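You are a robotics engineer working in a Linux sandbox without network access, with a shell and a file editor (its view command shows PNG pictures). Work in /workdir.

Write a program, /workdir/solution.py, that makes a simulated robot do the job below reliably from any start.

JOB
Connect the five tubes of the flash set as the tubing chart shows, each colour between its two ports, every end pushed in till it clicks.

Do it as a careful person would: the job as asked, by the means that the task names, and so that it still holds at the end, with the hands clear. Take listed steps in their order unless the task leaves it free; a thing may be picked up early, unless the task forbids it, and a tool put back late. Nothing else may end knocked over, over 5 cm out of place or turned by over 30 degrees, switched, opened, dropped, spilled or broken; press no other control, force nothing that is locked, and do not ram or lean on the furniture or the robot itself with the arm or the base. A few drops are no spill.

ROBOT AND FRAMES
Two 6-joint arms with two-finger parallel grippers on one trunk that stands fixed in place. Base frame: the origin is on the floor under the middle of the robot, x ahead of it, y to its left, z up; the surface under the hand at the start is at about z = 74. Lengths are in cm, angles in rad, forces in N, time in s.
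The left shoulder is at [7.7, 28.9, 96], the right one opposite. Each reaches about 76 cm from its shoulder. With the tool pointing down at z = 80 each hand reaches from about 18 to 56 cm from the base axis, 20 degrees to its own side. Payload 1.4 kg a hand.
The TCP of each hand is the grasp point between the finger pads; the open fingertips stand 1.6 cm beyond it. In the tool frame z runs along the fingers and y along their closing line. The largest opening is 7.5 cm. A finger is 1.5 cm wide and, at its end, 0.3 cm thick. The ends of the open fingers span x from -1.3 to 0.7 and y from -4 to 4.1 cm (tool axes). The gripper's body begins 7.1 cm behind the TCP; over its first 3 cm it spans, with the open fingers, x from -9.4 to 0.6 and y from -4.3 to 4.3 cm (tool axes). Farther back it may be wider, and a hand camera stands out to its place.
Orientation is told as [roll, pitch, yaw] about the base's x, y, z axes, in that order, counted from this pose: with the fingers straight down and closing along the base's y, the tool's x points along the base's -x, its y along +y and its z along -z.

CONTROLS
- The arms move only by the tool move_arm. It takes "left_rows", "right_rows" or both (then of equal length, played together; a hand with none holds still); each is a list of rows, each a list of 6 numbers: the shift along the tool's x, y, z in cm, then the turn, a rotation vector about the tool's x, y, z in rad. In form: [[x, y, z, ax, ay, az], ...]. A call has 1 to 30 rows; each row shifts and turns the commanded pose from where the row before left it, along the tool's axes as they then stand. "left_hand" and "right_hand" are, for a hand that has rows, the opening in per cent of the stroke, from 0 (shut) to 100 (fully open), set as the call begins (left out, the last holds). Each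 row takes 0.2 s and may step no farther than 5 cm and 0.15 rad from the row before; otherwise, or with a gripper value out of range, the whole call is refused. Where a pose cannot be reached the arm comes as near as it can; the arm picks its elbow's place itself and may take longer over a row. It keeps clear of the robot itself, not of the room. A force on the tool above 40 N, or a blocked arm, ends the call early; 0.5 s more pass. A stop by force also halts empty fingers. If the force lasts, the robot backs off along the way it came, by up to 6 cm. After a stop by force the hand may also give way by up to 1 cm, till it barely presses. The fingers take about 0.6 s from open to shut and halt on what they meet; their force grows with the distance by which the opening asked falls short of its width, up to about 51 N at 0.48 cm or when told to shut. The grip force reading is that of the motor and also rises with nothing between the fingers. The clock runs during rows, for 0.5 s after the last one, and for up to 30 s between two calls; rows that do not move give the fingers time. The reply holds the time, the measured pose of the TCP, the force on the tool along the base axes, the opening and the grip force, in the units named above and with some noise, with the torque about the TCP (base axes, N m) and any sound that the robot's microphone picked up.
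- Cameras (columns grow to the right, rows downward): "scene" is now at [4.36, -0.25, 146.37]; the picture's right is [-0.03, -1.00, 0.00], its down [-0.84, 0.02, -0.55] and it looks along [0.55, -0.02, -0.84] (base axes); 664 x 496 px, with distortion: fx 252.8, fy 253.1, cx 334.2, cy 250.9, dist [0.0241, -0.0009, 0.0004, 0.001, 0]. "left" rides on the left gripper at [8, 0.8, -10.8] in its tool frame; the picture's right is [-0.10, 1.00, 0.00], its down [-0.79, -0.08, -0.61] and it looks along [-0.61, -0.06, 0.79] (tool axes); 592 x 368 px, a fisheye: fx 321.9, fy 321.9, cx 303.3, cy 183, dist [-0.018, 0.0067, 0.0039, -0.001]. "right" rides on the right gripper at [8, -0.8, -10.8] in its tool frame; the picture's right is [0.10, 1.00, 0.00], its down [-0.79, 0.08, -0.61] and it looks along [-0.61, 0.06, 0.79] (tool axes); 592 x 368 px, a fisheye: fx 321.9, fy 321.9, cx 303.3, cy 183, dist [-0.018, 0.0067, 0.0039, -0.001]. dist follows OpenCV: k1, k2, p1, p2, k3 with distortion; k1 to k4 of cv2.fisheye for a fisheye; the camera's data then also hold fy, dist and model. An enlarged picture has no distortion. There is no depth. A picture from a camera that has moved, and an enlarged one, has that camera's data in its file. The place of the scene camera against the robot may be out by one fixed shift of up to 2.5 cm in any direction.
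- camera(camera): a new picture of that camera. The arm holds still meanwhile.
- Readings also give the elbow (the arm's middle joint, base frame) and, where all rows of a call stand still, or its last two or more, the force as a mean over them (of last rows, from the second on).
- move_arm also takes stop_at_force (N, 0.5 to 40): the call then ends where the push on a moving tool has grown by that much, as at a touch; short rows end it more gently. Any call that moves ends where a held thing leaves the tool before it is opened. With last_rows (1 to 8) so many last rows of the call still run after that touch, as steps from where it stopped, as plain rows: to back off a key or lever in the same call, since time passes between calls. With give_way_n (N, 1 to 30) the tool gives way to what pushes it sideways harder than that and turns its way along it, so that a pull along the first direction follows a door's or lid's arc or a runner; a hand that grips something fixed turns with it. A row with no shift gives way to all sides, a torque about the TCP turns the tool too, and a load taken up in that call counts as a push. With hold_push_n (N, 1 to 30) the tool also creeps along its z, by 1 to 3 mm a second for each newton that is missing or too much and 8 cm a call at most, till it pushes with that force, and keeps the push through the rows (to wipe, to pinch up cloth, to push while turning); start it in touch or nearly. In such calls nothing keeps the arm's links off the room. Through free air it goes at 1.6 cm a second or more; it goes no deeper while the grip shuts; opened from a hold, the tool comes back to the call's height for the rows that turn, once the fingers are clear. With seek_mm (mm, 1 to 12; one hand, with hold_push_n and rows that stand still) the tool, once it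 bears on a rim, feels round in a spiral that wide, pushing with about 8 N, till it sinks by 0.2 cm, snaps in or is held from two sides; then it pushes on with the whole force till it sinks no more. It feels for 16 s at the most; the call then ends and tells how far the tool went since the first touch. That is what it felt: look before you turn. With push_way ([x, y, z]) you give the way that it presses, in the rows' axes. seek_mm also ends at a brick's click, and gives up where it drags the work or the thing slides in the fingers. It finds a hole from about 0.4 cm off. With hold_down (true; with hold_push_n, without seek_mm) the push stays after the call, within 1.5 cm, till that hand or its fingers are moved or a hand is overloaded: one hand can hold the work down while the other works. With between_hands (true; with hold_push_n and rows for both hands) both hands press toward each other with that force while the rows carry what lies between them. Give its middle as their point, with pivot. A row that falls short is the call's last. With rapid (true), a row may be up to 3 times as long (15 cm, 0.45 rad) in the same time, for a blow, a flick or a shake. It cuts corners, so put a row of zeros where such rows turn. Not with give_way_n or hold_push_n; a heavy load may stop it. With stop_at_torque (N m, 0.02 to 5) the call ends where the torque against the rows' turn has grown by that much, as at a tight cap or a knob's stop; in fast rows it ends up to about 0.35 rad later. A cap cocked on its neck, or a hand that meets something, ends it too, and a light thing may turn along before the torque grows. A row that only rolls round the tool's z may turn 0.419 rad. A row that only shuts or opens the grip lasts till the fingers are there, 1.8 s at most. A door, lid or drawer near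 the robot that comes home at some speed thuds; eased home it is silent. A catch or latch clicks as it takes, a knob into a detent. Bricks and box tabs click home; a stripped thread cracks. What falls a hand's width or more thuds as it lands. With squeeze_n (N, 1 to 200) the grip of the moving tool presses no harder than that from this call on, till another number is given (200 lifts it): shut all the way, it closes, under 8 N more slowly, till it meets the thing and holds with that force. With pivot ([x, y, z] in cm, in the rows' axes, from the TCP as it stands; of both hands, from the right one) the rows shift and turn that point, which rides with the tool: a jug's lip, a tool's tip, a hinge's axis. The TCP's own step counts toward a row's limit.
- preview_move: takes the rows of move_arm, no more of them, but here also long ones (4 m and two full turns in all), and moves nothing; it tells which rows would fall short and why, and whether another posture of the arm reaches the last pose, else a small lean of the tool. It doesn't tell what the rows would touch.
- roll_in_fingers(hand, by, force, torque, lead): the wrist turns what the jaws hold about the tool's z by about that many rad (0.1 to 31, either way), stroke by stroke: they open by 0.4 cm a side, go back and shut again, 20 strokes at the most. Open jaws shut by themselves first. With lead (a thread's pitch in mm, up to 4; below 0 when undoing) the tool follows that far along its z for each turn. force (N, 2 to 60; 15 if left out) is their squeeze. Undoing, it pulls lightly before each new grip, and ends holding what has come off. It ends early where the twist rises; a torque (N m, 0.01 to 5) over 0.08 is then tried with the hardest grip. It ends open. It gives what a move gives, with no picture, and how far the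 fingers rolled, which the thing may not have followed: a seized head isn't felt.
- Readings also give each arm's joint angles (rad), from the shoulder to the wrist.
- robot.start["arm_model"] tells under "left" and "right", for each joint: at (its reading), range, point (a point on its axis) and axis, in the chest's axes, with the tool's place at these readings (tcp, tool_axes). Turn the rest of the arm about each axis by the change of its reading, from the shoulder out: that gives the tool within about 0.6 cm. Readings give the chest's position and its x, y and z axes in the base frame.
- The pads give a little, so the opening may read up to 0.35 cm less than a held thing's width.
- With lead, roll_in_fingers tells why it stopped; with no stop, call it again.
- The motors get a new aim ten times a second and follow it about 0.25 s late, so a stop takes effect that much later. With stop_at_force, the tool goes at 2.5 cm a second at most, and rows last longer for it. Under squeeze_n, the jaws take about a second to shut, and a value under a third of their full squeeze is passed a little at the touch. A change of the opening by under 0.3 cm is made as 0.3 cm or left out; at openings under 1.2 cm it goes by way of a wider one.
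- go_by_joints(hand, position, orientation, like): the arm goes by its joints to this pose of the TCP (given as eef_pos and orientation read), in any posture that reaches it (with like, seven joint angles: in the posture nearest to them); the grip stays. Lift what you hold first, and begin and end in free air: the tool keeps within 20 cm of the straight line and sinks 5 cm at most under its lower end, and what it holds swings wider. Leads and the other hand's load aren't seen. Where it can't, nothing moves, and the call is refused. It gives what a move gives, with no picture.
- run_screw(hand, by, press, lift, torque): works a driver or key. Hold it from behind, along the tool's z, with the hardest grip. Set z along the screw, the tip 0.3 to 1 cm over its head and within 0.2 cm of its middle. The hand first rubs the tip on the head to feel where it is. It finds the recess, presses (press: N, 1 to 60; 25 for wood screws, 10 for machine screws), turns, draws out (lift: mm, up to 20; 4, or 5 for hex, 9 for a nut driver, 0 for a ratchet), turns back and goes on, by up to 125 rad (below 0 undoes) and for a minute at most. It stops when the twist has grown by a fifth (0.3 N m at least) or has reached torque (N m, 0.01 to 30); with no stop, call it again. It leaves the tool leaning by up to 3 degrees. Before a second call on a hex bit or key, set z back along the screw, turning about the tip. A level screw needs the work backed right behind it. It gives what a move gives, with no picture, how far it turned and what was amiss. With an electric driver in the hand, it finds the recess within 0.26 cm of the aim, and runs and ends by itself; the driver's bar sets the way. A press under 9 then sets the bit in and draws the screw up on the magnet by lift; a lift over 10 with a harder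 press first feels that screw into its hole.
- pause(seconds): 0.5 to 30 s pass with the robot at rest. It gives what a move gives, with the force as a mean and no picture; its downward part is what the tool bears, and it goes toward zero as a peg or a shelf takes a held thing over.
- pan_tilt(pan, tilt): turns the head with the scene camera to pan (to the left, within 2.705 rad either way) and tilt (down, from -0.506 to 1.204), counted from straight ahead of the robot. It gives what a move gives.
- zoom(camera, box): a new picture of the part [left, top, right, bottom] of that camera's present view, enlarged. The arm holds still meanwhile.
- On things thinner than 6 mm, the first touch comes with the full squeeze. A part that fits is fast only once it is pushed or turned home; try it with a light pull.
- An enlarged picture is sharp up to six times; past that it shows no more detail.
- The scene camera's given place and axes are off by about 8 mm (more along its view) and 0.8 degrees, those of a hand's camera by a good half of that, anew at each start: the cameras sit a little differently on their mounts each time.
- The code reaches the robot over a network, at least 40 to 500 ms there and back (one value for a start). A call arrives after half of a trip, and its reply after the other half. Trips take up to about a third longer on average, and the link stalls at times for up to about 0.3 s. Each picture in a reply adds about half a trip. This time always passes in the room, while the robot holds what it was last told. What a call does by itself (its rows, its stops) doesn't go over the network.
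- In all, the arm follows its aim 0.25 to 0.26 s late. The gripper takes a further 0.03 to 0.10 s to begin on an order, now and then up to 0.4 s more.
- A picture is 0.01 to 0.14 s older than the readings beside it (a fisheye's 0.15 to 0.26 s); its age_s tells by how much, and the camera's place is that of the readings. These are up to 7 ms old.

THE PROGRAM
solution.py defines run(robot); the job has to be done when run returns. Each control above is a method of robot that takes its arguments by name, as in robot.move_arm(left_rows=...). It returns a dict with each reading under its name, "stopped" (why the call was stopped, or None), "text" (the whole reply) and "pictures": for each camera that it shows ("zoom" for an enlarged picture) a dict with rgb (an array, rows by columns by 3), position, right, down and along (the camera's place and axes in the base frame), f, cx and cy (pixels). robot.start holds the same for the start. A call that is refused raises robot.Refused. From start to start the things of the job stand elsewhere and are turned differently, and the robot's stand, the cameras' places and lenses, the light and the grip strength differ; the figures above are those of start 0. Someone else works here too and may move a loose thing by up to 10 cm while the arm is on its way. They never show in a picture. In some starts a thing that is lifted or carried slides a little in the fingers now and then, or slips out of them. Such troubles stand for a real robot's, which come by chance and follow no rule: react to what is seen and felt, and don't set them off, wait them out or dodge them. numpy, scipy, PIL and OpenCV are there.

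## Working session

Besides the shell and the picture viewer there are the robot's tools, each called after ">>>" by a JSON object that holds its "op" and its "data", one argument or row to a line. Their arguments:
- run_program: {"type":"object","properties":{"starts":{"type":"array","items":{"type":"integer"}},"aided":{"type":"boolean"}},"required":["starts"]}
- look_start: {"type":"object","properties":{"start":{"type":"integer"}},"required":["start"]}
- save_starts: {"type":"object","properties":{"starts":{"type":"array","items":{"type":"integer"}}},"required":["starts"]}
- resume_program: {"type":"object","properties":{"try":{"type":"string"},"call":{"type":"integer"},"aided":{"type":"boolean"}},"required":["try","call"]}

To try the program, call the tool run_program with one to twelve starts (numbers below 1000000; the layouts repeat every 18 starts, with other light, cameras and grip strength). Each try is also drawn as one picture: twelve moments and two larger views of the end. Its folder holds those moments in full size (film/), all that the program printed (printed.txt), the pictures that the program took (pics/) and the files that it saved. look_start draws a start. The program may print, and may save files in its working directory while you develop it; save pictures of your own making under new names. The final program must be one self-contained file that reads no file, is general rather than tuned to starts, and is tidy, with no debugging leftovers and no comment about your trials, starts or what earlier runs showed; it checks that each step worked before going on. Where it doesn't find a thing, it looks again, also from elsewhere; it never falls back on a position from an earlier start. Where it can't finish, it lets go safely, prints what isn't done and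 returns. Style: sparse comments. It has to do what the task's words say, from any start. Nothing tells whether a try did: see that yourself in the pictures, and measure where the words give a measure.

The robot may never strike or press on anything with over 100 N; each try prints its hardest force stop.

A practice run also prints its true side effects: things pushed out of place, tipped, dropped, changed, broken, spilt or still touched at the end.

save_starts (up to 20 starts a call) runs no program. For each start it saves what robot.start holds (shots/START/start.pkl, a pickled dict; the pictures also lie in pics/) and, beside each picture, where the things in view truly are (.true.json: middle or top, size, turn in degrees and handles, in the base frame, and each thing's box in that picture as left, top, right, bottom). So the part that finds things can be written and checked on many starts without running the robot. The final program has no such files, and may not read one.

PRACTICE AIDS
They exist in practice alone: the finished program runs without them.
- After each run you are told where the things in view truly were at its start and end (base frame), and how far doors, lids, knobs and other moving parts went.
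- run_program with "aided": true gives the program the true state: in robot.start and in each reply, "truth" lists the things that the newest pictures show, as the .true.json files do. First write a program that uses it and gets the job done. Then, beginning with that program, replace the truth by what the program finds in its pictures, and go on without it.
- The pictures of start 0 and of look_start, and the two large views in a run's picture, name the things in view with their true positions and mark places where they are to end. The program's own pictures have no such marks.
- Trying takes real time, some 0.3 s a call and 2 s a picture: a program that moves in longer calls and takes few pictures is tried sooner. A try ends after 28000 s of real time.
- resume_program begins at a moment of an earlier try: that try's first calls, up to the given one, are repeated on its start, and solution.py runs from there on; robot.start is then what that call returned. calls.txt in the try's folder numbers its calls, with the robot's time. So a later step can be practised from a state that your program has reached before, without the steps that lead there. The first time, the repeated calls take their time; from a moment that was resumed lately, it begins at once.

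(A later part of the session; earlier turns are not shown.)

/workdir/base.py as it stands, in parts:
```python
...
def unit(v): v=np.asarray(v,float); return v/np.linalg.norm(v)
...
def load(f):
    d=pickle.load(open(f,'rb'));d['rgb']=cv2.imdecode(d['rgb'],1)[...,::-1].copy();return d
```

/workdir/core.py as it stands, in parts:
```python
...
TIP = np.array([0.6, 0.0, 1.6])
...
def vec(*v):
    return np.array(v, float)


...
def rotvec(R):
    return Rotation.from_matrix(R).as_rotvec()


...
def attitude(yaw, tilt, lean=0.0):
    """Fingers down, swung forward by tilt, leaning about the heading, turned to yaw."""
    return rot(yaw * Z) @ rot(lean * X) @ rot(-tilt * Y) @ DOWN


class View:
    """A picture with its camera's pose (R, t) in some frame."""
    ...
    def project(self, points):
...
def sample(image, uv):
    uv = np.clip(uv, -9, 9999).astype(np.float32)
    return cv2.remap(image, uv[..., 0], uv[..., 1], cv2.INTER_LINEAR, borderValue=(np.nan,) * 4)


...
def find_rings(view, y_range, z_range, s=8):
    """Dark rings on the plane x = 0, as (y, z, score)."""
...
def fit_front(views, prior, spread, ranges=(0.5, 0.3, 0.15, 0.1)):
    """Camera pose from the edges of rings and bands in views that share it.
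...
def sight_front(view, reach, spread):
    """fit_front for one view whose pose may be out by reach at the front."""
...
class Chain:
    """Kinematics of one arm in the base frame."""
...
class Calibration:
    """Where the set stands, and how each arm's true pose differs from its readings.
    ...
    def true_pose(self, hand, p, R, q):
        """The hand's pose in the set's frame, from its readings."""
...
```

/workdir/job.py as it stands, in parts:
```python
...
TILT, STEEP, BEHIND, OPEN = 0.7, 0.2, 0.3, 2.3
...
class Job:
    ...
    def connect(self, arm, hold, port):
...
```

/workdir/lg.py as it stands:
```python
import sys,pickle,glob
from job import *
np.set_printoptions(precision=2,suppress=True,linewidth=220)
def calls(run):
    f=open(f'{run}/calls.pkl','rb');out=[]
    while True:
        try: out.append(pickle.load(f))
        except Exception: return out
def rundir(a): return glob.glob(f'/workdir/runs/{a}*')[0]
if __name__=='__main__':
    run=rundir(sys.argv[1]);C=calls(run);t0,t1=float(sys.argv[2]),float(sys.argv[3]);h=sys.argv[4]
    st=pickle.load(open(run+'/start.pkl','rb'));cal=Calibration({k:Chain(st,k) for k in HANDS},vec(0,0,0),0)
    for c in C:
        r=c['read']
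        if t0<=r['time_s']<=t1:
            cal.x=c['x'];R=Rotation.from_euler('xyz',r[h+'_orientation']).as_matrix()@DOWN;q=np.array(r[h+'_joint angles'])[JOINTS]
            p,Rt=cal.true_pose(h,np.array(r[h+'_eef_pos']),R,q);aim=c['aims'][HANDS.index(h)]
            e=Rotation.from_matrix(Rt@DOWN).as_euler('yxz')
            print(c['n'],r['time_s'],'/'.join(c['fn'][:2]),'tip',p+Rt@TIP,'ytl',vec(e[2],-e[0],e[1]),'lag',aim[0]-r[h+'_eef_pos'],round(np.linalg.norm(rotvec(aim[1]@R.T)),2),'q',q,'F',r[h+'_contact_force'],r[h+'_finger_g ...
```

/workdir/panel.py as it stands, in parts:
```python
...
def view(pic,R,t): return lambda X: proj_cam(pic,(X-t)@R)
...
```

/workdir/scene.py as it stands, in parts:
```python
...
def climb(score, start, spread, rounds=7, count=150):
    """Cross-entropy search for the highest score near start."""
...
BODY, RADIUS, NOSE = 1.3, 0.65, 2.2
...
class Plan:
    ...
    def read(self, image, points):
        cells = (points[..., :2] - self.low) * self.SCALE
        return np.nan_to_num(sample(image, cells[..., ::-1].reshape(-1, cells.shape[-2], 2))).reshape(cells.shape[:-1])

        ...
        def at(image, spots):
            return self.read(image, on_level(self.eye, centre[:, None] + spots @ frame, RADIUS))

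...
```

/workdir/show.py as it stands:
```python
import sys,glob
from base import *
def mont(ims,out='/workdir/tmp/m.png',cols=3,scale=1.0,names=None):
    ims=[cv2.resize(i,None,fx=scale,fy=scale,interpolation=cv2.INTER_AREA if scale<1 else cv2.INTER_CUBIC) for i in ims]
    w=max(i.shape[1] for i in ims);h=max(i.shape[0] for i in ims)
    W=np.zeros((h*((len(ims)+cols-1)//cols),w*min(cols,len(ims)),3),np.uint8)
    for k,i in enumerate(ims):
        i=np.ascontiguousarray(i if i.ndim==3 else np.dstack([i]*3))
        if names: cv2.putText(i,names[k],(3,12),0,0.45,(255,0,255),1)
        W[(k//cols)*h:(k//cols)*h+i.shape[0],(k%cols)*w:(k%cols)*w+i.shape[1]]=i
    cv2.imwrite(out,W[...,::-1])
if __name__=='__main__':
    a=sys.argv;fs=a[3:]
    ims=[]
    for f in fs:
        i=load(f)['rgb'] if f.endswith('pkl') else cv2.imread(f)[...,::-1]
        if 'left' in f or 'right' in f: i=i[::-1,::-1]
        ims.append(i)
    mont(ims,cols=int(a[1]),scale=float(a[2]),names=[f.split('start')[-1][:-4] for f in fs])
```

View /workdir/tmp/m.png

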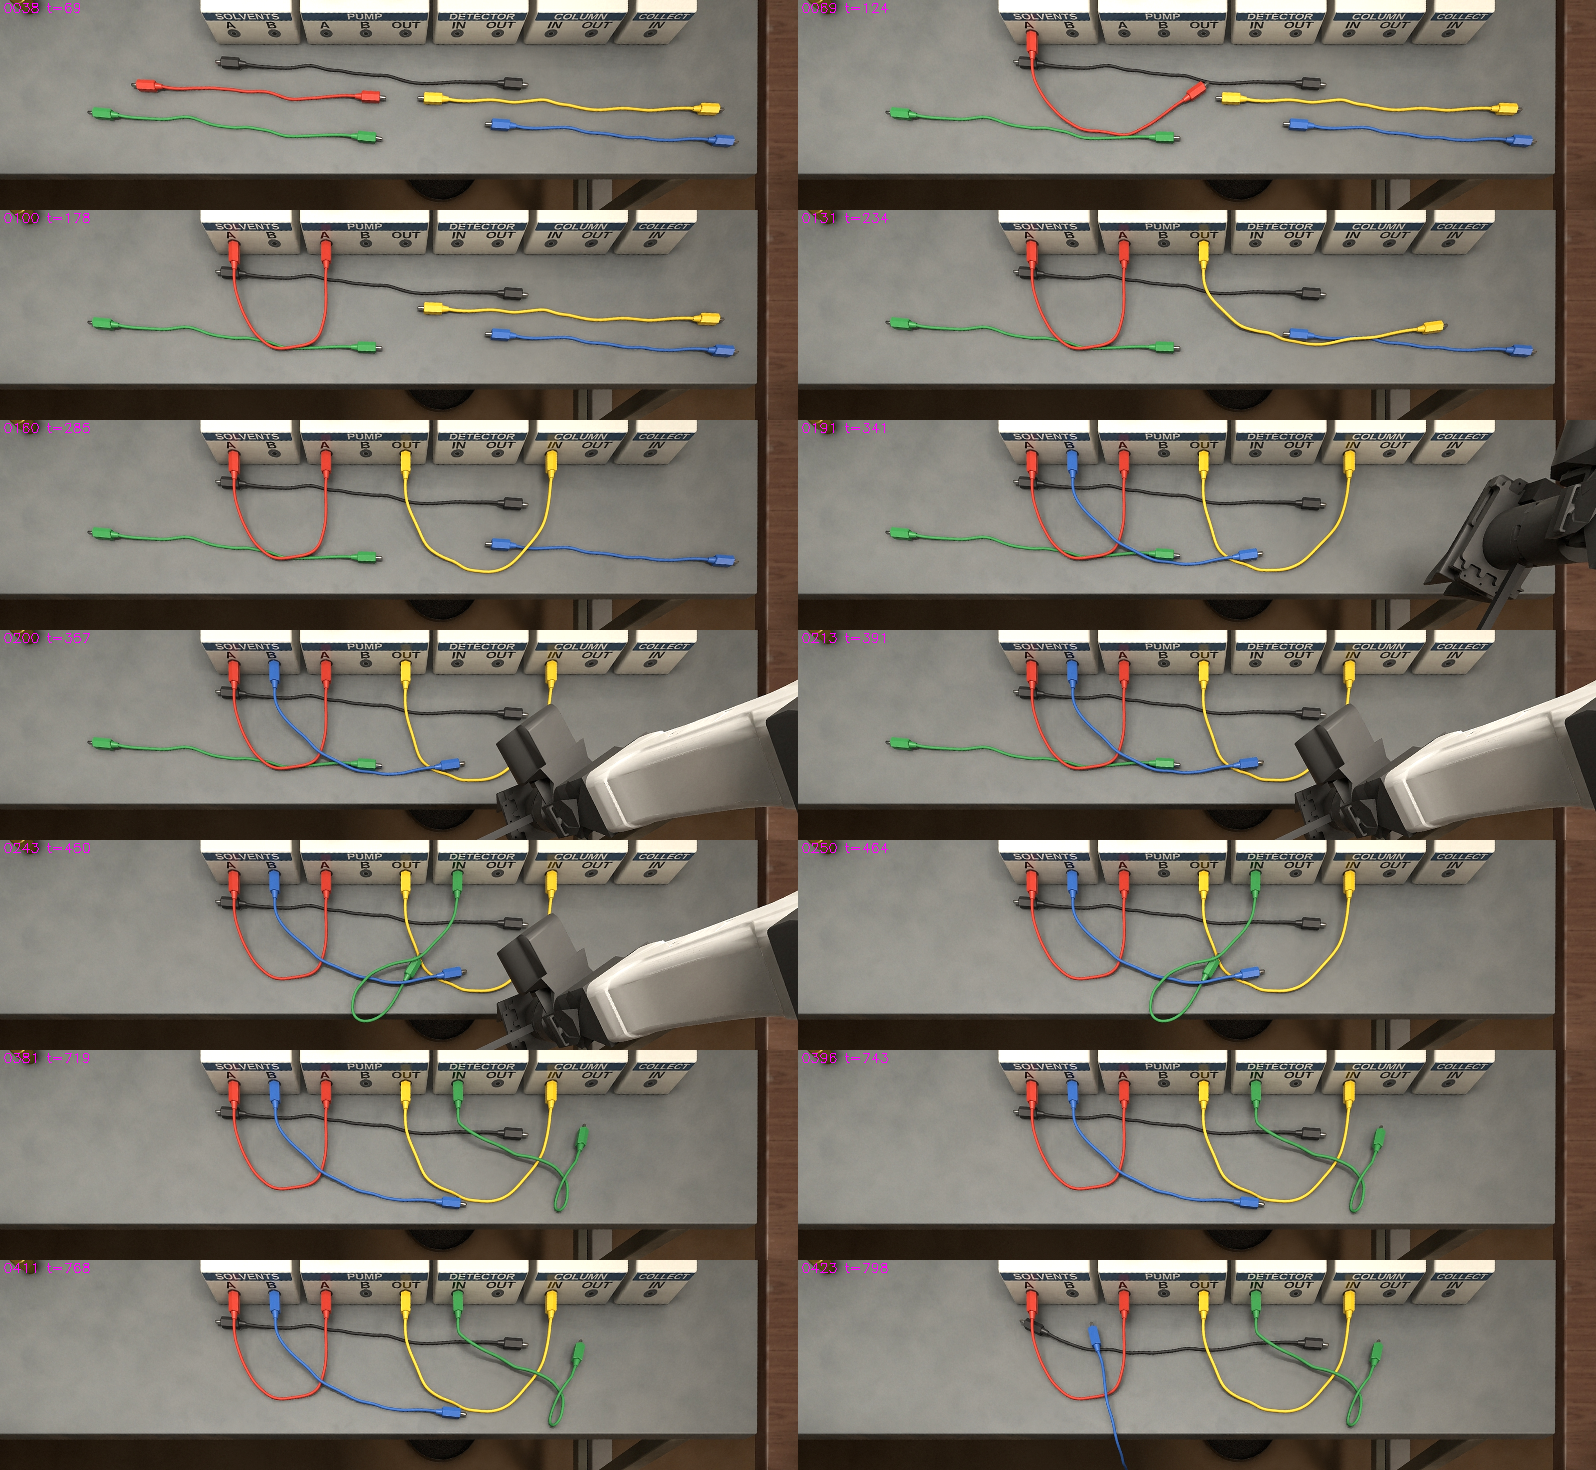

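```bash
cd /workdir; cat > t12.py <<'E'
from scene import *
import pickle
from show import mont
A=pickle.load(open('tmp/sv.pkl','rb'))
ims=[]
for vs,tr in A:
    low,high,s=(-24,-80),(8,40),6.5
    x,y=np.meshgrid(np.arange(high[0],low[0],-1/s),np.arange(high[1],low[1],-1/s),indexing='ij')
    P=np.stack([x,y,np.full_like(x,RADIUS)],-1)
    L=np.array([v.read(v.rgb.astype(np.float32),P) for v in vs]);n=np.isfinite(L).sum(0)
    im=np.nan_to_num(L).sum(0)/np.maximum(n,1)
    ims.append(np.clip(im*140/np.median(im[len(im)//2]),0,255).astype(np.uint8))
mont(ims,cols=2,names=[str(i) for i in range(9)])
E
python t12.py; python - <<'E'
import json,glob
for s in range(18):
    f=glob.glob(f'/workdir/shots/{s}/pics/*scene*.true.json')[0]
    d=json.load(open(f))
    if s==0: print(json.dumps(d)[:1500])
E
ls -la --time-style=full-iso runs/004_start*/ | grep -E "start.pkl|printed|solution|film.png|^runs" | head -40
```

```text
{"time_s": 0.0, "things": [{"name": "red tube", "centre": [45.2, 10.8, 74.3], "corners": [[45.9, -3.0, 74.6], [44.4, 24.7, 74.6], [44.4, 24.7, 74.6], [45.9, -3.0, 74.6]], "top_z": 74.6, "box": [252, 264, 336, 270]}, {"name": "red tube end", "centre": [44.2, 26.8, 74.6], "size": [1.3, 1.5, 4.5], "yaw": -175.0, "tilt": 90, "foot_top_z": [74.0, 75.3]}, {"name": "red tube end", "centre": [46.0, -5.2, 74.6], "size": [1.3, 1.5, 4.5], "yaw": -180.0, "tilt": 90, "foot_top_z": [74.0, 75.3], "box": [336, 261, 349, 266]}, {"name": "blue tube", "centre": [35.2, -25.5, 74.3], "corners": [[35.6, -11.7, 74.6], [35.6, -11.7, 74.6], [34.9, -39.4, 74.6], [34.9, -39.4, 74.6]], "top_z": 74.6, "box": [366, 291, 456, 296]}, {"name": "blue tube end", "centre": [35.6, -9.5, 74.6], "size": [1.3, 1.5, 4.5], "yaw": 179.0, "tilt": 90, "foot_top_z": [74.0, 75.3], "box": [351, 290, 366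, 295]}, {"name": "blue tube end", "centre": [34.9, -41.5, 74.6], "size": [1.3, 1.5, 4.5], "yaw": 179.0, "tilt": 90, "foot_top_z": [74.0, 75.3], "box": [456, 291, 471, 296]}, {"name": "yellow tube", "centre": [45.6, -21.2, 74.3], "corners": [[49.0, -38.3, 74.6], [39.4, -5.2, 74.8], [39.4, -5.2, 74.8], [49.0, -38.3, 74.6]], "top_z": 74.8, "box": [344, 254, 441, 282]}, {"name": "yellow tube end", "centre": [38.0, -3.6, 74.7], "size": [1.3, 1.5, 4.5], "yaw": -51.0, "tilt": 88, "foot_top_z": [74.0, 75.4], "box": [333, 280, 345, 291]}, {"name": "yellow tube end", "centre": [49.5, -40.4, 74.6], "size": [1.3, 1.5, 4.5], "yaw": -169
runs/004_start0/:
-rw-r--r--  1 agent agent 950668 1970-01-01 00:00:00.000000000 +0000 film.png
-rw-r--r--  1 agent agent      0 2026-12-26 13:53:44.656040154 +0000 printed.txt
-rw-r--r--  1 agent agent    579 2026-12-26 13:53:44.124928843 +0000 solution.py
-rw-r--r--  1 agent agent   5779 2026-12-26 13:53:45.219219597 +0000 start.pkl
runs/004_start1/:
-rw-r--r--  1 agent agent 931491 1970-01-01 00:00:00.000000000 +0000 film.png
-rw-r--r--  1 agent agent      0 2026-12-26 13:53:42.724904819 +0000 printed.txt
-rw-r--r--  1 agent agent    579 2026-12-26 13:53:42.210605029 +0000 solution.py
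-rw-r--r--  1 agent agent   5776 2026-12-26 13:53:43.235966245 +0000 start.pkl
runs/004_start2/:
-rw-r--r--  1 agent agent 977909 1970-01-01 00:00:00.000000000 +0000 film.png
-rw-r--r--  1 agent agent      0 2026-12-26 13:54:06.960016043 +0000 printed.txt
-rw-r--r--  1 agent agent    579 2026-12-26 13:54:06.478239960 +0000 solution.py
-rw-r--r--  1 agent agent   5777 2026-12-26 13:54:07.409161239 +0000 start.pkl
runs/004_start3/:
-rw-r--r--  1 agent agent 973297 1970-01-01 00:00:00.000000000 +0000 film.png
-rw-r--r--  1 agent agent      0 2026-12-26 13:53:43.424165723 +0000 printed.txt
-rw-r--r--  1 agent agent    579 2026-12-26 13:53:42.895247795 +0000 solution.py
-rw-r--r--  1 agent agent   5769 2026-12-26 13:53:44.035550900 +0000 start.pkl
runs/004_start4/:
-rw-r--r--  1 agent agent 973196 1970-01-01 00:00:00.000000000 +0000 film.png
-rw-r--r--  1 agent agent      0 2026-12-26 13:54:03.463732456 +0000 printed.txt
-rw-r--r--  1 agent agent    579 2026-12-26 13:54:02.926914340 +0000 solution.py
-rw-r--r--  1 agent agent   5777 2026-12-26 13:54:03.971017897 +0000 start.pkl
runs/004_start5/:
-rw-r--r--  1 agent agent 940212 1970-01-01 00:00:00.000000000 +0000 film.png
-rw-r--r--  1 agent agent      0 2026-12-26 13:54:05.638609071 +0000 printed.txt
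-rw-r--r--  1 agent agent    579 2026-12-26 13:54:05.114175774 +0000 solution.py
-rw-r--r--  1 agent agent   5944 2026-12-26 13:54:05.961431070 +0000 start.pkl
runs/004_start6/:
-rw-r--r--  1 agent agent 986762 1970-01-01 00:00:00.000000000 +0000 film.png
-rw-r--r--  1 agent agent      0 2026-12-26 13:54:22.065663029 +0000 printed.txt
-rw-r--r--  1 agent agent    579 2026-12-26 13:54:21.541346470 +0000 solution.py
-rw-r--r--  1 agent agent   5775 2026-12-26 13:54:22.646350547 +0000 start.pkl
runs/004_start7/:
-rw-r--r--  1 agent agent 999842 1970-01-01 00:00:00.000000000 +0000 film.png
-rw-r--r--  1 agent agent      0 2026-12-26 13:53:45.204301690 +0000 printed.txt
-rw-r--r--  1 agent agent    579 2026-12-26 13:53:44.676041144 +0000 solution.py
-rw-r--r--  1 agent agent   5777 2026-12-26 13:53:45.695879252 +0000 start.pkl
```

View /workdir/tmp/m.png

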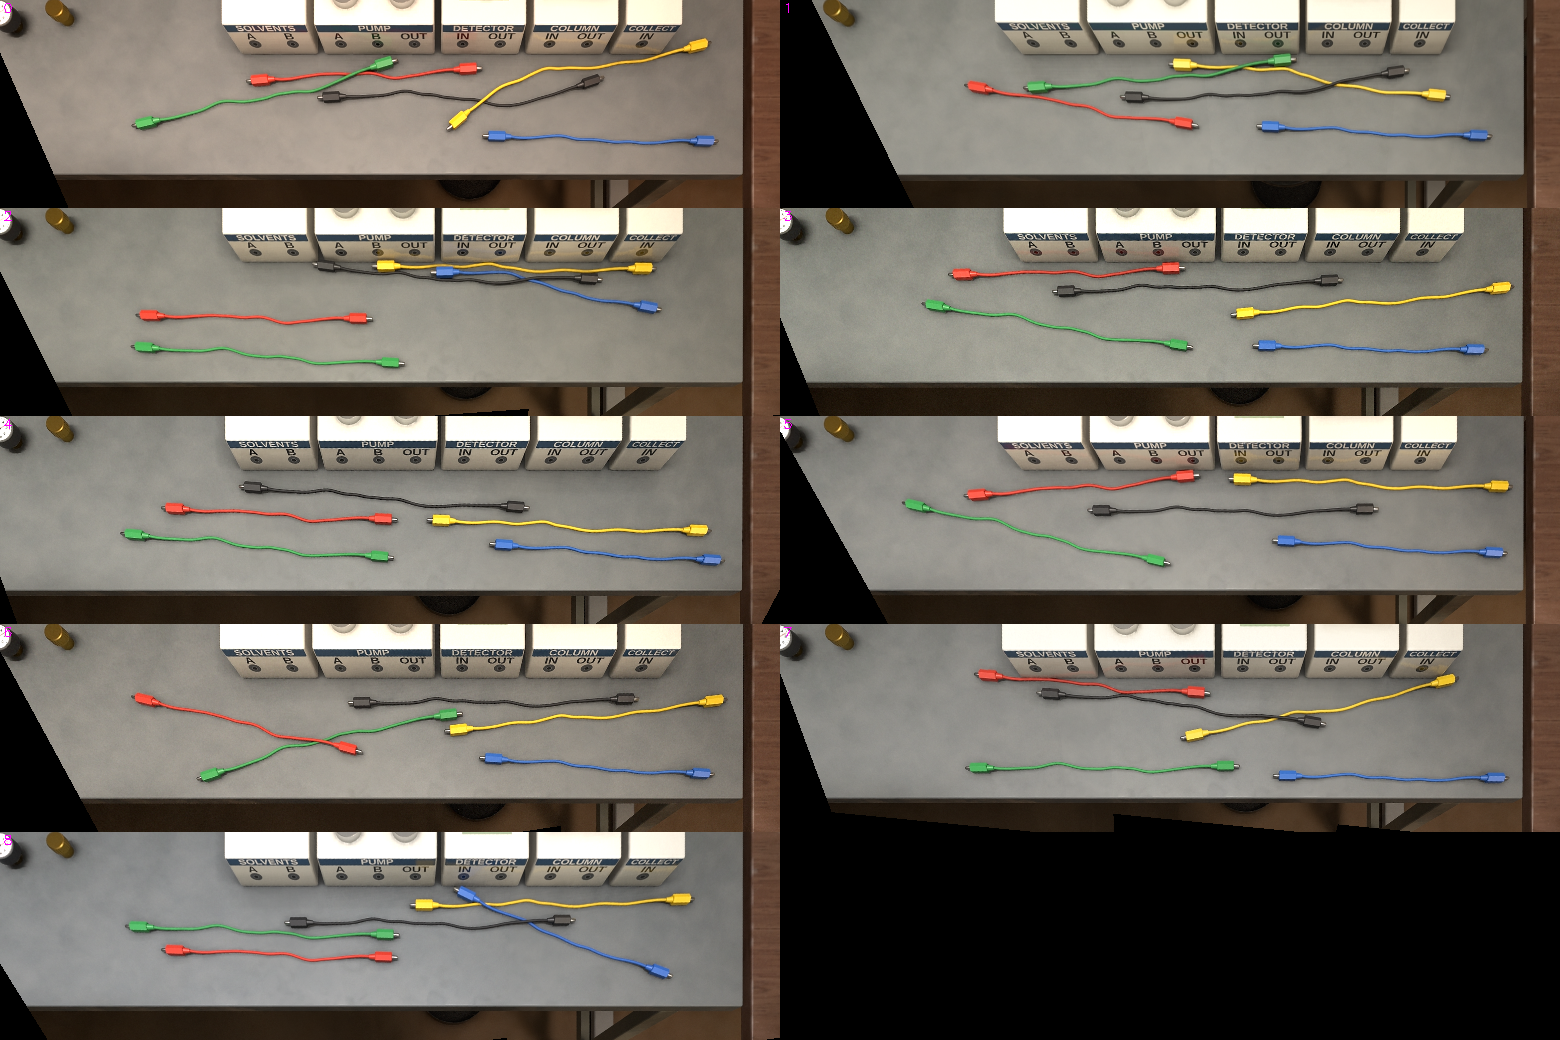

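```bash
cd /workdir; cat > t13.py <<'E'
from lg import *
run=rundir(sys.argv[1]);C=calls(run)
st=pickle.load(open(run+'/start.pkl','rb'));cal=Calibration({k:Chain(st,k) for k in HANDS},vec(0,0,0),0)
prev=None
def st_(c,h):
    r=c['read'];cal.x=c['x'];R=Rotation.from_euler('xyz',r[h+'_orientation']).as_matrix()@DOWN;q=np.array(r[h+'_joint angles'])[JOINTS]
    p,Rt=cal.true_pose(h,np.array(r[h+'_eef_pos']),R,q);e=Rotation.from_matrix(Rt@DOWN).as_euler('yxz')
    return p+Rt@TIP,vec(e[2],-e[0],e[1]),np.array(r[h+'_contact_force']),q
for i,c in enumerate(C):
    r=c['read']
    if c['fn'][:2]==['take','connect'] and prev:
        for h in HANDS:
            if prev['read'][h+'_finger_gap']>2 and r[h+'_finger_gap']<1.6:
                a,b,d=st_(C[i-2],h),st_(prev,h),st_(c,h)
                print(c['n'],h[0],'above z %.2f tilt %.2f Fz %.0f| down z %.2f tilt %.2f Fz %.0f| shut z %.2f'%(a[0][2],a[1][1],a[2][2],b[0][2],b[1][1],b[2][2],d[0][2]),d[1],d[2],'q',d[3])
    prev=c
E
python t13.py 009; python - <<'E'
import glob,sys
sys.path.insert(0,'/workdir')
from show import *
fs=[f for f in sorted(glob.glob('/workdir/runs/009_start4/k/*connect.pkl'))]
D=[(f,load(f)) for f in fs];D=[(f,d) for f,d in D if d['f']>1500]
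print([f.split('/')[-1][:4] for f,d in D],D[0][1]['rgb'].shape,D[0][1]['f'])
D=[D[i] for i in (0,10,14,-4,-3,-1)]
mont([d['rgb'][::-1,::-1] for f,d in D],cols=3,scale=520/D[0][1]['rgb'].shape[1],names=[f.split('/')[-1][:4] for f,d in D])
E
```

```text
48 l above z 1.93 tilt 0.70 Fz 0| down z 0.16 tilt 0.70 Fz 7| shut z 0.14 [1.5  0.71 0.  ] [ 0.6 -3.   7.7] q [0.09 0.65 1.97 0.51 2.28 1.57]
79 l above z 1.86 tilt 0.70 Fz -2| down z 0.13 tilt 0.71 Fz 7| shut z 0.14 [-0.94  0.71 -0.  ] [-2.4  3.2  6.4] q [ 0.69  0.67  2.04 -0.3   1.4  -0.22]
110 r above z 1.83 tilt 0.71 Fz 0| down z 0.10 tilt 0.71 Fz 12| shut z 0.13 [1.51 0.72 0.02] [-3.5 -3.5  9.7] q [ 0.47  0.61  2.09 -0.05  0.97 -0.96]
139 r above z 1.87 tilt 0.70 Fz -2| down z 0.31 tilt 0.71 Fz 14| shut z 0.30 [-1.42  0.71  0.  ] [-0.6  5.5 13.1] q [0.1  0.49 2.28 0.25 2.28 1.46]
170 r above z 1.96 tilt 0.70 Fz -0| down z 0.16 tilt 0.71 Fz 17| shut z 0.17 [1.45 0.72 0.02] [-3.  -5.3 15.8] q [ 0.23  0.45  2.39 -0.07  0.91 -1.16]
223 l above z 2.01 tilt 0.70 Fz -0| down z 0.25 tilt 0.70 Fz 6| shut z 0.26 [1.46 0.7  0.01] [-2.2 -1.7  5.5] q [-0.11  0.51  2.24  0.19  2.25  1.26]
260 r above z 1.85 tilt 0.70 Fz -0| down z 0.28 tilt 0.71 Fz 5| shut z 0.28 [-0.54  0.71 -0.  ] [ 0.1 -0.8  4.5] q [0.97 0.72 1.83 0.45 2.28 1.44]
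391 r above z 1.85 tilt 0.70 Fz -1| down z 0.18 tilt 0.70 Fz 25| shut z 0.34 [-0.22  0.72  0.  ] [ 2.3  1.3 -2.3] q [ 0.19  0.42  2.55 -0.58  1.84  0.27]
406 r above z 1.77 tilt 0.71 Fz 1| down z 0.09 tilt 0.71 Fz 32| shut z 0.30 [-0.25  0.73  0.  ] [ 2.4 -0.6 -2.6] q [ 0.2   0.42  2.57 -0.61  1.86  0.29]
478 r above z 1.90 tilt 0.70 Fz -0| down z 0.24 tilt 0.70 Fz 16| shut z 0.23 [-0.71  0.71 -0.  ] [-6.6  3.7 16. ] q [ 0.21  0.43  2.46 -0.3   2.12  0.73]
526 r above z 1.94 tilt 0.70 Fz -0| down z 0.32 tilt 0.72 Fz 10| shut z 0.35 [-1.74  0.72  0.  ] [-1.3  1.6  8.3] q [0.1  0.72 1.85 0.72 2.25 1.87]
651 r above z 1.92 tilt 0.70 Fz 0| down z 0.24 tilt 0.71 Fz 21| shut z 0.26 [-0.62  0.71 -0.  ] [-4.7  3.1 14.9] q [-0.11  0.46  2.45 -0.5   1.9   0.35]
794 r above z 1.94 tilt 0.70 Fz 0| down z 0.18 tilt 0.70 Fz 24| shut z 0.21 [-0.59  0.72 -0.  ] [-6.7  3.  13.9] q [-0.09  0.46  2.45 -0.51  1.9   0.33]
828 r above z 1.94 tilt 0.70 Fz -2| down z 0.17 tilt 0.70 Fz 26| shut z 0.20 [-0.58  0.71 -0.  ] [-7.7  5.  18.1] q [-0.1   0.45  2.47 -0.52  1.88  0.32]
858 r above z 1.91 tilt 0.70 Fz -1| down z 0.16 tilt 0.70 Fz 14| shut z 0.17 [-0.08  0.71  0.  ] [-4.   0.3  8.1] q [ 0.25  0.39  2.6  -0.63  1.79  0.2 ]
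953 r above z 1.88 tilt 0.70 Fz -1| down z 0.14 tilt 0.71 Fz 4| shut z 0.15 [1.35 0.71 0.  ] [0.3 0.1 3.9] q [ 0.53  0.65  2.04 -0.18  1.08 -0.74]
1045 r above z 1.90 tilt 0.70 Fz -1| down z 0.16 tilt 0.70 Fz 8| shut z 0.18 [0.   0.7  0.01] [-3.3  1.6  4.2] q [ 0.53  0.48  2.39 -0.45  1.9   0.37]
1156 r above z 2.05 tilt 0.70 Fz 0| down z 0.11 tilt 0.70 Fz 16| shut z 0.08 [0.   0.7  0.01] [-5.4 -0.4 11.8] q [ 0.54  0.49  2.38 -0.45  1.91  0.38]
1261 r above z 1.89 tilt 0.70 Fz -2| down z 0.13 tilt 0.70 Fz 13| shut z 0.14 [0.01 0.71 0.01] [-3.4 -1.2  7.1] q [ 0.54  0.48  2.4  -0.46  1.9   0.37]
['0052', '0065', '0083', '0096', '0114', '0127', '0143', '0156', '0174', '0187', '0227', '0239', '0264', '0482', '0530', '0655', '0798', '0832', '0845', '0862', '0957', '1049', '1160', '1265'] (592, 592, 3) 2010.7
```

View /workdir/tmp/m.png

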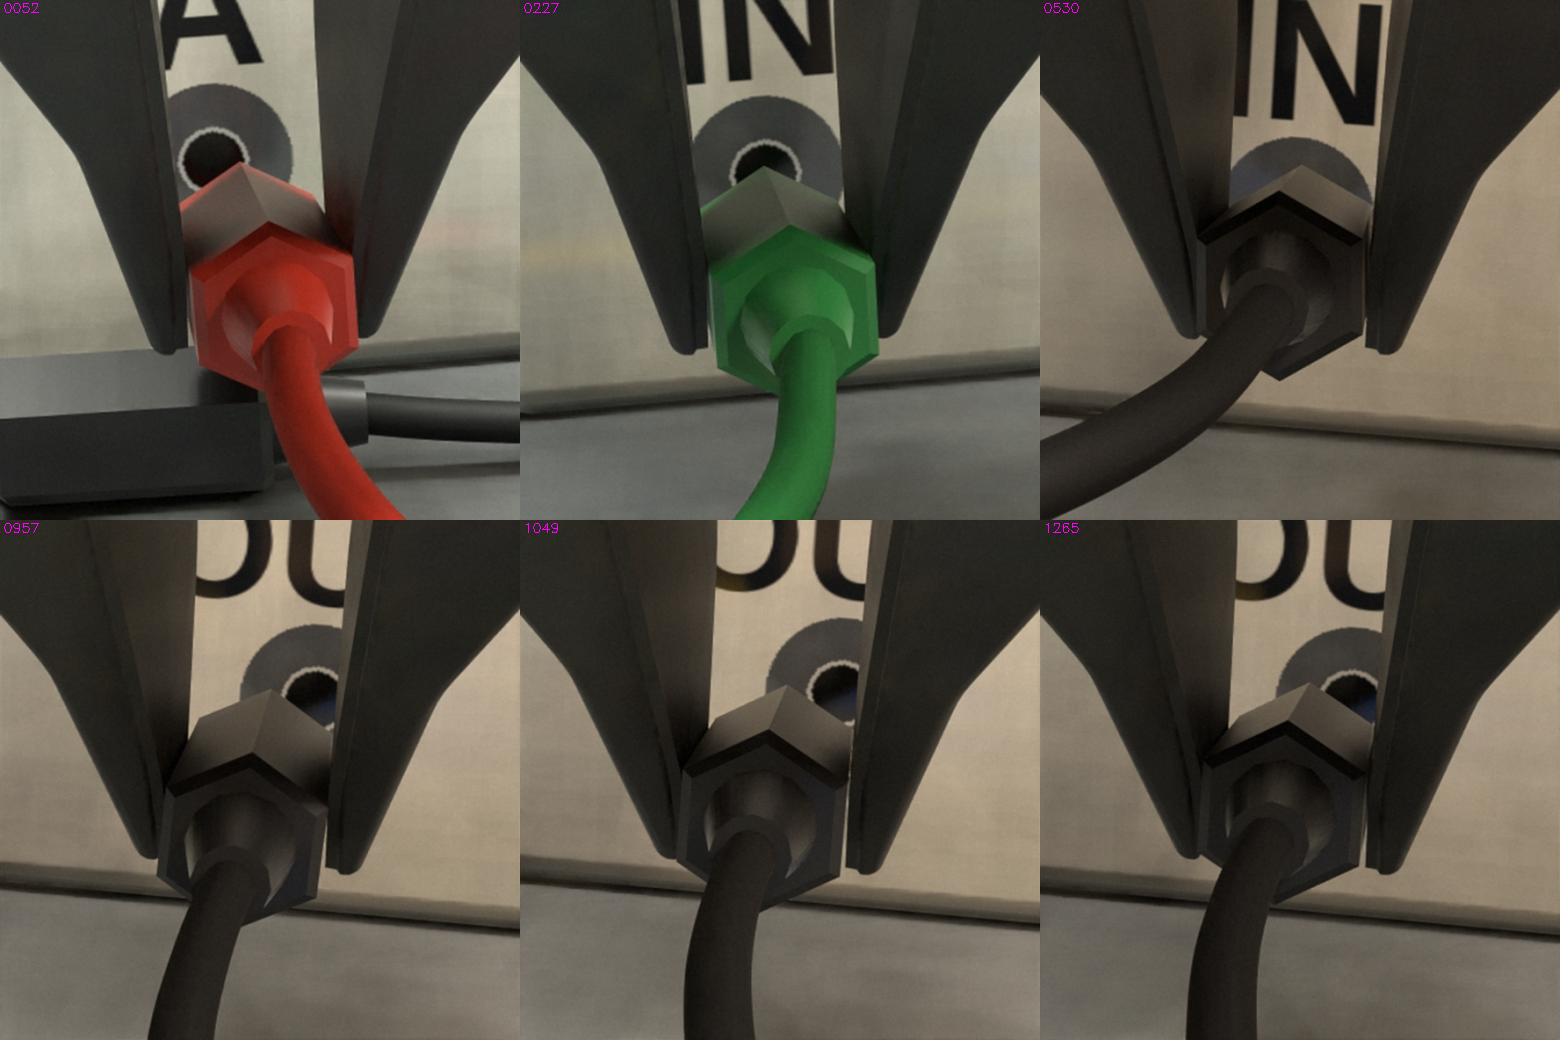

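```bash
cd /workdir; cat > held.py <<'E'
from scene import *


def plug_edges():
    """Spots on the edges that a plug shows from behind, their directions, and the normals of the two faces there."""
    a = np.arange(7) * np.pi / 3
    corner = np.c_[0 * a, np.sin(a), np.cos(a)]
    flat = unit(corner[:-1] + corner[1:])
    edges = []
    for k in range(6):
        for s in np.linspace(0.1, 0.9, 6):
            spot, way = (1 - s) * corner[k] + s * corner[k + 1], corner[k + 1] - corner[k]
            edges += [(0.75 * spot + 1.22 * X, way, flat[k], flat[k]),
                      (0.75 * spot - 1.22 * X, way, flat[k], -X),
                      (0.67 * spot - 1.3 * X, way, -X, -X)]
        edges += [(0.75 * corner[k] + u * X, X, flat[k - 1], flat[k]) for u in (-0.7, 0, 0.7)]
    for b in np.arange(14) * np.pi / 7:
        out = vec(0, np.sin(b), np.cos(b))
        edges += [(r * out + u * X, np.cross(X, out), -X, -X) for u, r in ((-1.3, BOOT[0]), (-BOOT[2], BOOT[1]))]
    return [np.array(part) for part in zip(*edges)]


BOOT = (0.48, 0.33, 2.3)
EDGES = plug_edges()


def fit_held(view, axes, centre, spread=(0.4, 0.06, 0.2, 0.15, 0.1, 0.04)):
    """The middle and axes of the plug between the fingers, in the hand's frame, and how well they fit."""
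    scale = view.f[0] / np.linalg.norm(centre - view.t)
    light = np.log(view.rgb.astype(np.float32) + 12)
    points, ways, *faces = EDGES

    def place(x):
        return centre + x[:, :3] @ axes.T, axes @ Rotation.from_rotvec(x[:, 3:] * X).as_matrix() if False else axes @ Rotation.from_euler("xyz", x[:, 3:]).as_matrix()

    def score(x):
        middle, R = place(x)
        spots = middle[:, None] + points @ R.transpose(0, 2, 1)
        uv = view.project(spots)
        dx, dy = unit(view.project(spots + 0.01 * ways @ R.transpose(0, 2, 1)) - uv).transpose(2, 0, 1)
        xx, xy, yy = np.nan_to_num(sample(tensor, uv)).transpose(2, 0, 1)
        across = xx * dy * dy - 2 * xy * dx * dy + yy * dx * dx
        eye = ((view.t - middle)[:, None] @ R) - points
        shown = np.maximum(*[(eye * face).sum(-1) for face in faces]) > 0
        return (shown * (2 * across - xx - yy) / (xx + yy + floor)).sum(1) / 100

    x, spread = np.zeros(6), np.array(spread)
    for blur, shrink in ((0.07, 1), (0.03, 0.4), (0.012, 0.15)):
        smooth = cv2.GaussianBlur(light, (0, 0), 1.3)
        gx, gy = [cv2.Sobel(smooth, -1, *d) / 8 for d in ((1, 0), (0, 1))]
        tensor = np.dstack([(gx * gx).sum(2), (gx * gy).sum(2), (gy * gy).sum(2)])
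        floor = 4 * np.median(tensor[..., 0] + tensor[..., 2])
        tensor = cv2.GaussianBlur(tensor / (tensor[..., :1] + tensor[..., 2:] + floor), (0, 0), blur * scale)
        floor = 0.5
        x, value = climb(score, x, shrink * spread, 7, 300)
    middle, R = place(x[None])
    return middle[0], R[0], value, x
E
cat > t14.py <<'E'
import glob,sys,time
from job import *
from held import *
from base import load
from show import mont
np.set_printoptions(precision=2,suppress=True,linewidth=220)
fs=sorted(glob.glob(f'/workdir/runs/{sys.argv[1]}*/k/*connect.pkl'))
D=[(f,load(f)) for f in fs];D=[(f,d) for f,d in D if d['f']>1500]
ims=[]
for f,d in D:
    v=View(d).at(*d['mount']);axes=attitude(0,0.7).T;c=TIP+axes@vec(BEHIND,0,0.5);t0=time.time()
    m,R,val,x=fit_held(v,axes,c)
    print(f.split('/')[-1][:10],d['info']['hold'].plug.colour,'x',x[:3],'rpy',np.degrees(x[3:]).round(1),round(val,2),round(time.time()-t0,1))
    im=np.clip(d['rgb']*(2.0 if d['info']['hold'].plug.colour=='black' else 1.2),0,255).astype(np.uint8)
    eye=(v.t-m)@R-EDGES[0];sh=np.maximum((eye*EDGES[2]).sum(1),(eye*EDGES[3]).sum(1))>0
    for u in v.project(m+EDGES[0][sh]@R.T): cv2.circle(im,tuple(int(round(a)) for a in u),2,(0,255,255),-1)
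    ims.append(im[::-1,::-1][130:520,140:460])
mont(ims,cols=6,scale=0.8,names=[f.split('/')[-1][:4] for f,d in D])
E
python t14.py 009
```

```text
0052_left_ red x [ 0.26 -0.04 -0.05] rpy [-1.4 -0.8 -0.2] 0.5 0.5
0065_left_ red x [ 0.27 -0.04 -0.03] rpy [-1.4 -3.  -0.5] 0.5 0.5
0083_left_ red x [ 0.32 -0.04 -0.07] rpy [-0.5  0.4 -1. ] 0.51 0.5
0096_left_ red x [ 0.28 -0.04 -0.05] rpy [-1.1 -1.3 -0.6] 0.51 0.5
0114_right yellow x [ 0.2   0.05 -0.08] rpy [-0.7 -0.3  0.1] 0.52 0.5
0127_right yellow x [ 0.17  0.05 -0.05] rpy [-0.2 -1.5 -0. ] 0.53 0.5
0143_right yellow x [-0.17  0.05 -0.06] rpy [ 1.9  1.  -0.5] 0.52 0.5
0156_right yellow x [-0.77  0.    0.16] rpy [-0.8  4.1  1. ] 0.47 0.5
0174_right blue x [ 0.17  0.05 -0.06] rpy [-0.1  1.1  0.1] 0.53 0.5
0187_right blue x [ 0.14  0.04 -0.05] rpy [-0.6  1.2 -0.1] 0.52 0.5
0227_left_ green x [ 0.19 -0.04 -0.08] rpy [-1.  -0.4 -0.8] 0.46 0.5
0239_left_ green x [ 0.1  -0.04 -0.06] rpy [-0.4 -0.6 -0.9] 0.47 0.5
0264_right green x [-0.55  0.03 -0.06] rpy [ 3.1  2.4 -0.2] 0.48 0.5
0482_right green x [-0.02  0.02  0.01] rpy [28.3 15.5 -1.5] 0.41 0.5
0530_right black x [-0.01  0.05  0.11] rpy [-3.6  8.9 -0.5] 0.48 0.5
0655_right black x [-0.02  0.04  0.12] rpy [ 0.9 -4.3 -0.5] 0.44 0.5
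0798_right black x [ 0.03  0.06 -0.05] rpy [8.4 1.6 0.3] 0.43 0.5
0832_right black x [-0.05  0.05 -0.09] rpy [ 0.   0.1 -0.6] 0.48 0.4
0845_right black x [-0.07  0.05 -0.11] rpy [-0.2  2.1  0. ] 0.51 0.5
0862_right green x [-0.5   0.01  0.24] rpy [-0.4 10.9  0.9] 0.45 0.5
0957_right black x [ 0.2   0.04 -0.12] rpy [1.8 2.2 0.2] 0.48 0.5
1049_right black x [0.06 0.04 0.02] rpy [0.6 5.5 0.1] 0.51 0.4
1160_right black x [0.11 0.06 0.05] rpy [-0.2  7.1  0.6] 0.54 0.4
1265_right black x [0.18 0.05 0.04] rpy [ 0.8  6.5 -0.3] 0.53 0.4
```

View /workdir/tmp/m.png

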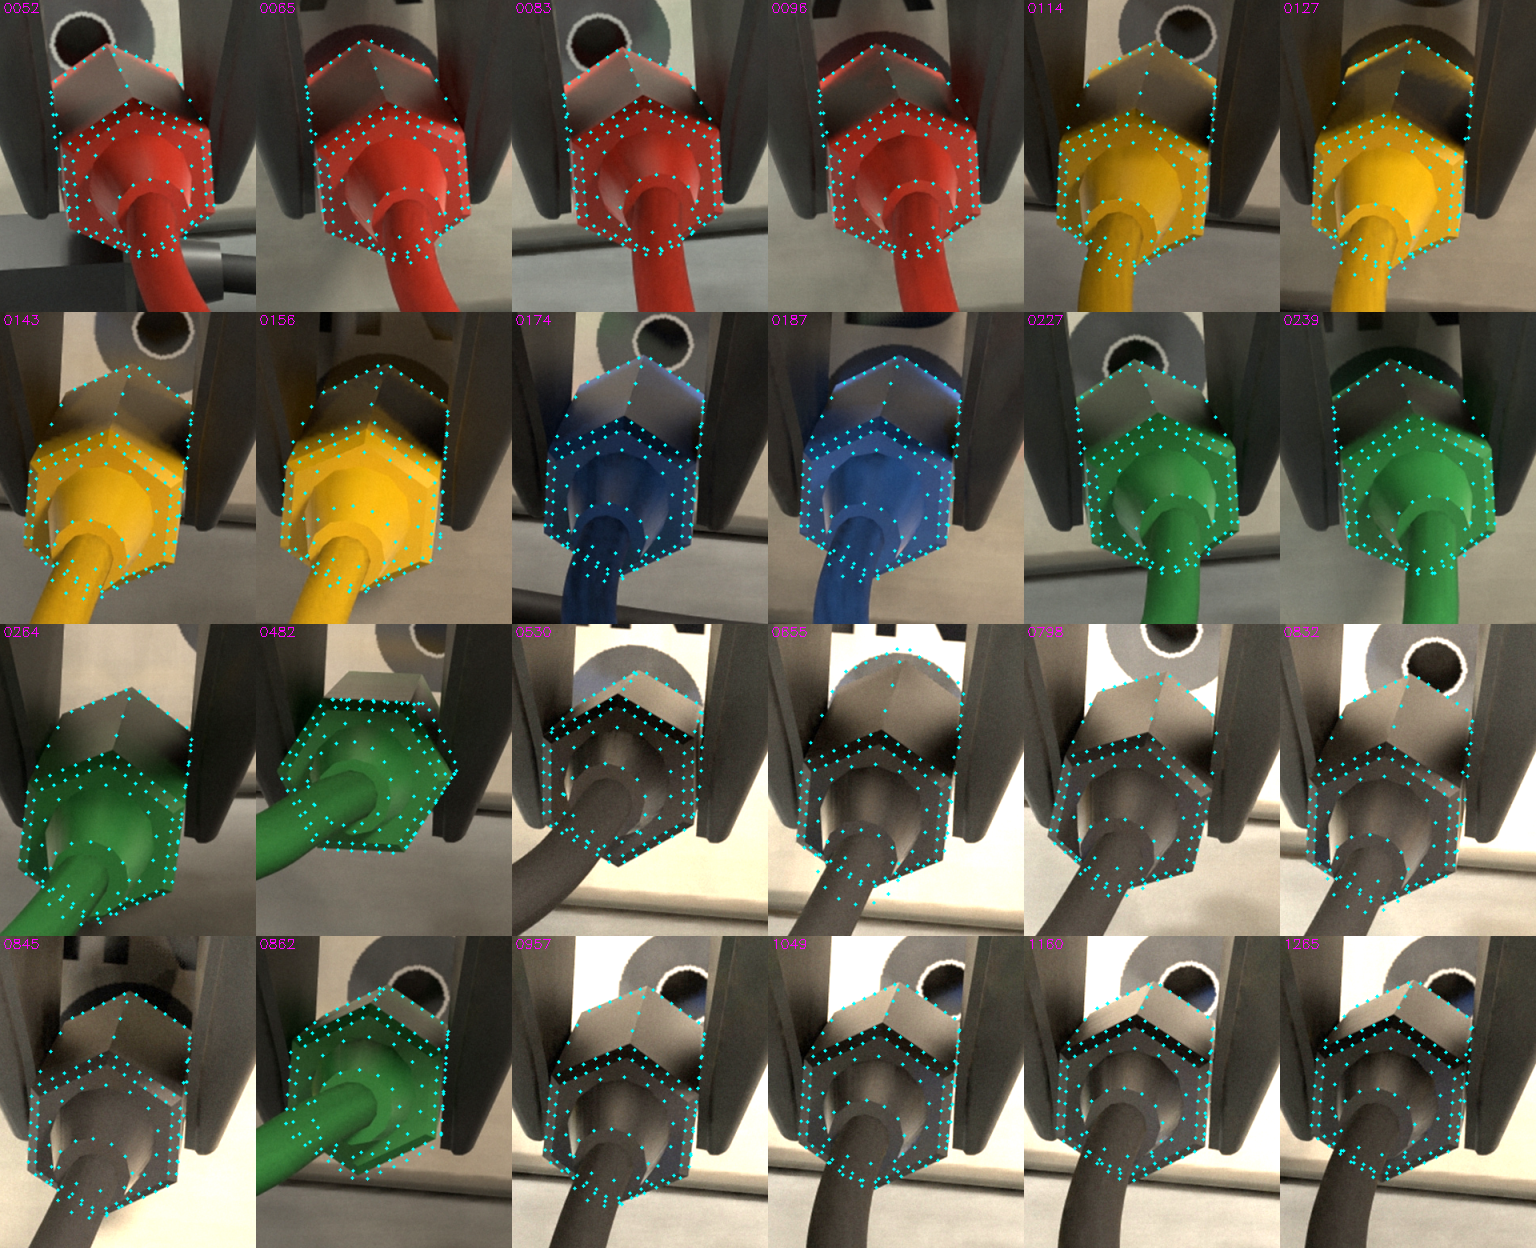

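```bash
cd /workdir; cat > t15.py <<'E'
import glob,sys,time
from job import *
from base import load
from show import mont
np.set_printoptions(precision=2,suppress=True,linewidth=220)
fs=sorted(glob.glob(f'/workdir/runs/{sys.argv[1]}*/k/*connect.pkl'))
D=[(f,load(f)) for f in fs];D=[(f,d) for f,d in D if d['f']<1500]
ims=[];names=[]
for f,d in D:
    p,R=d['frame'];m=d['mount'];v=View(d).at(R@m[0],p+R@m[1])
    tipc=(TIP-m[1])@m[0]
    R1,t1,I,c=sight_front(v,1.0,(1/3,0.05))
    R2,t2,I2,c2=fit_front([v],v,(1/3,0.05))
    rings=find_rings(v,(-68,10),(-5,11))
    print(f.split('/')[-1][:10],d['info']['port'],len(rings),c,t1+R1@tipc-(p+R@TIP),np.degrees(rotvec(R1@v.R.T)),'|',c2,t2+R2@tipc-(p+R@TIP),np.degrees(rotvec(R2@v.R.T)))
    im=d['rgb'].copy()
    for u in v.at(R2,t2).project(EDGE_POINTS):
        if np.abs(u).max()<2000: cv2.circle(im,tuple(int(round(a)) for a in u),1,(0,255,255),-1)
    if c==0 or len(ims)<1: ims.append(im[::-1,::-1]);names.append(f.split('/')[-1][:4])
mont(ims,cols=3,scale=0.85,names=names)
E
python t15.py 009
```

```text
0051_left_ SOLVENTS A 2 71 [-0.03 -0.06  0.06] [-0.11 -0.69 -0.08] | 71 [-0.03 -0.06  0.06] [-0.12 -0.73 -0.08]
0082_left_ PUMP A 3 141 [-0.04 -0.05 -0.04] [-0.04 -1.04 -0.33] | 141 [-0.04 -0.05 -0.04] [-0.05 -1.01 -0.32]
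0113_right PUMP OUT 2 127 [-0.11  0.06 -0.01] [ 0.05 -0.63  0.22] | 127 [-0.11  0.06 -0.  ] [ 0.05 -0.57  0.23]
0142_right COLUMN IN 3 126 [-0.02  0.21 -0.11] [ 0.3  -0.52  0.01] | 125 [-0.02  0.21 -0.11] [ 0.3  -0.48  0.01]
0173_right SOLVENTS B 0 0 [ 0.  0. -0.] [0. 0. 0.] | 81 [-0.17 -0.09 -0.08] [-0.25 -0.6   0.15]
0226_left_ DETECTOR IN 2 129 [-0.05 -0.   -0.02] [ 0.04 -0.75 -0.19] | 129 [-0.05 -0.   -0.02] [ 0.04 -0.75 -0.19]
0263_right COLUMN OUT 2 98 [ 0.02  0.14 -0.17] [ 0.38 -1.08 -0.14] | 99 [ 0.02  0.14 -0.17] [ 0.38 -1.09 -0.14]
0481_right COLUMN OUT 2 113 [ 0.    0.15 -0.08] [ 0.17 -0.18 -0.22] | 113 [ 0.    0.14 -0.09] [ 0.17 -0.3  -0.21]
0529_right COLLECT IN 1 72 [-0.17 -0.18 -0.14] [ 0.26 -0.26 -0.8 ] | 72 [-0.16 -0.18 -0.14] [ 0.26 -0.28 -0.8 ]
0654_right COLLECT IN 1 74 [-0.13 -0.11 -0.15] [ 0.23 -0.21 -0.66] | 74 [-0.13 -0.11 -0.15] [ 0.23 -0.19 -0.68]
0797_right COLLECT IN 1 79 [-0.06 -0.03 -0.13] [ 0.17 -0.26 -0.55] | 79 [-0.07 -0.03 -0.13] [ 0.18 -0.23 -0.58]
0831_right COLLECT IN 1 75 [-0.05 -0.05 -0.12] [ 0.13 -0.44 -0.35] | 75 [-0.05 -0.05 -0.11] [ 0.12 -0.37 -0.34]
0861_right COLUMN OUT 1 100 [-0.01  0.16 -0.05] [ 0.12 -1.21  0.04] | 99 [-0.02  0.16 -0.05] [ 0.12 -1.21  0.01]
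0956_right DETECTOR OUT 0 0 [ 0.  0. -0.] [0. 0. 0.] | 102 [-0.01  0.1  -0.02] [ 0.09 -1.52  0.14]
1048_right DETECTOR OUT 0 0 [ 0.  0. -0.] [0. 0. 0.] | 100 [-0.02  0.09 -0.05] [ 0.05 -1.7   0.15]
1159_right DETECTOR OUT 0 0 [ 0.  0. -0.] [0. 0. 0.] | 105 [-0.06  0.09 -0.02] [ 0.06 -1.29  0.16]
1264_right DETECTOR OUT 0 0 [ 0.  0. -0.] [0. 0. 0.] | 103 [-0.03  0.11 -0.05] [ 0.02 -1.59  0.07]
```

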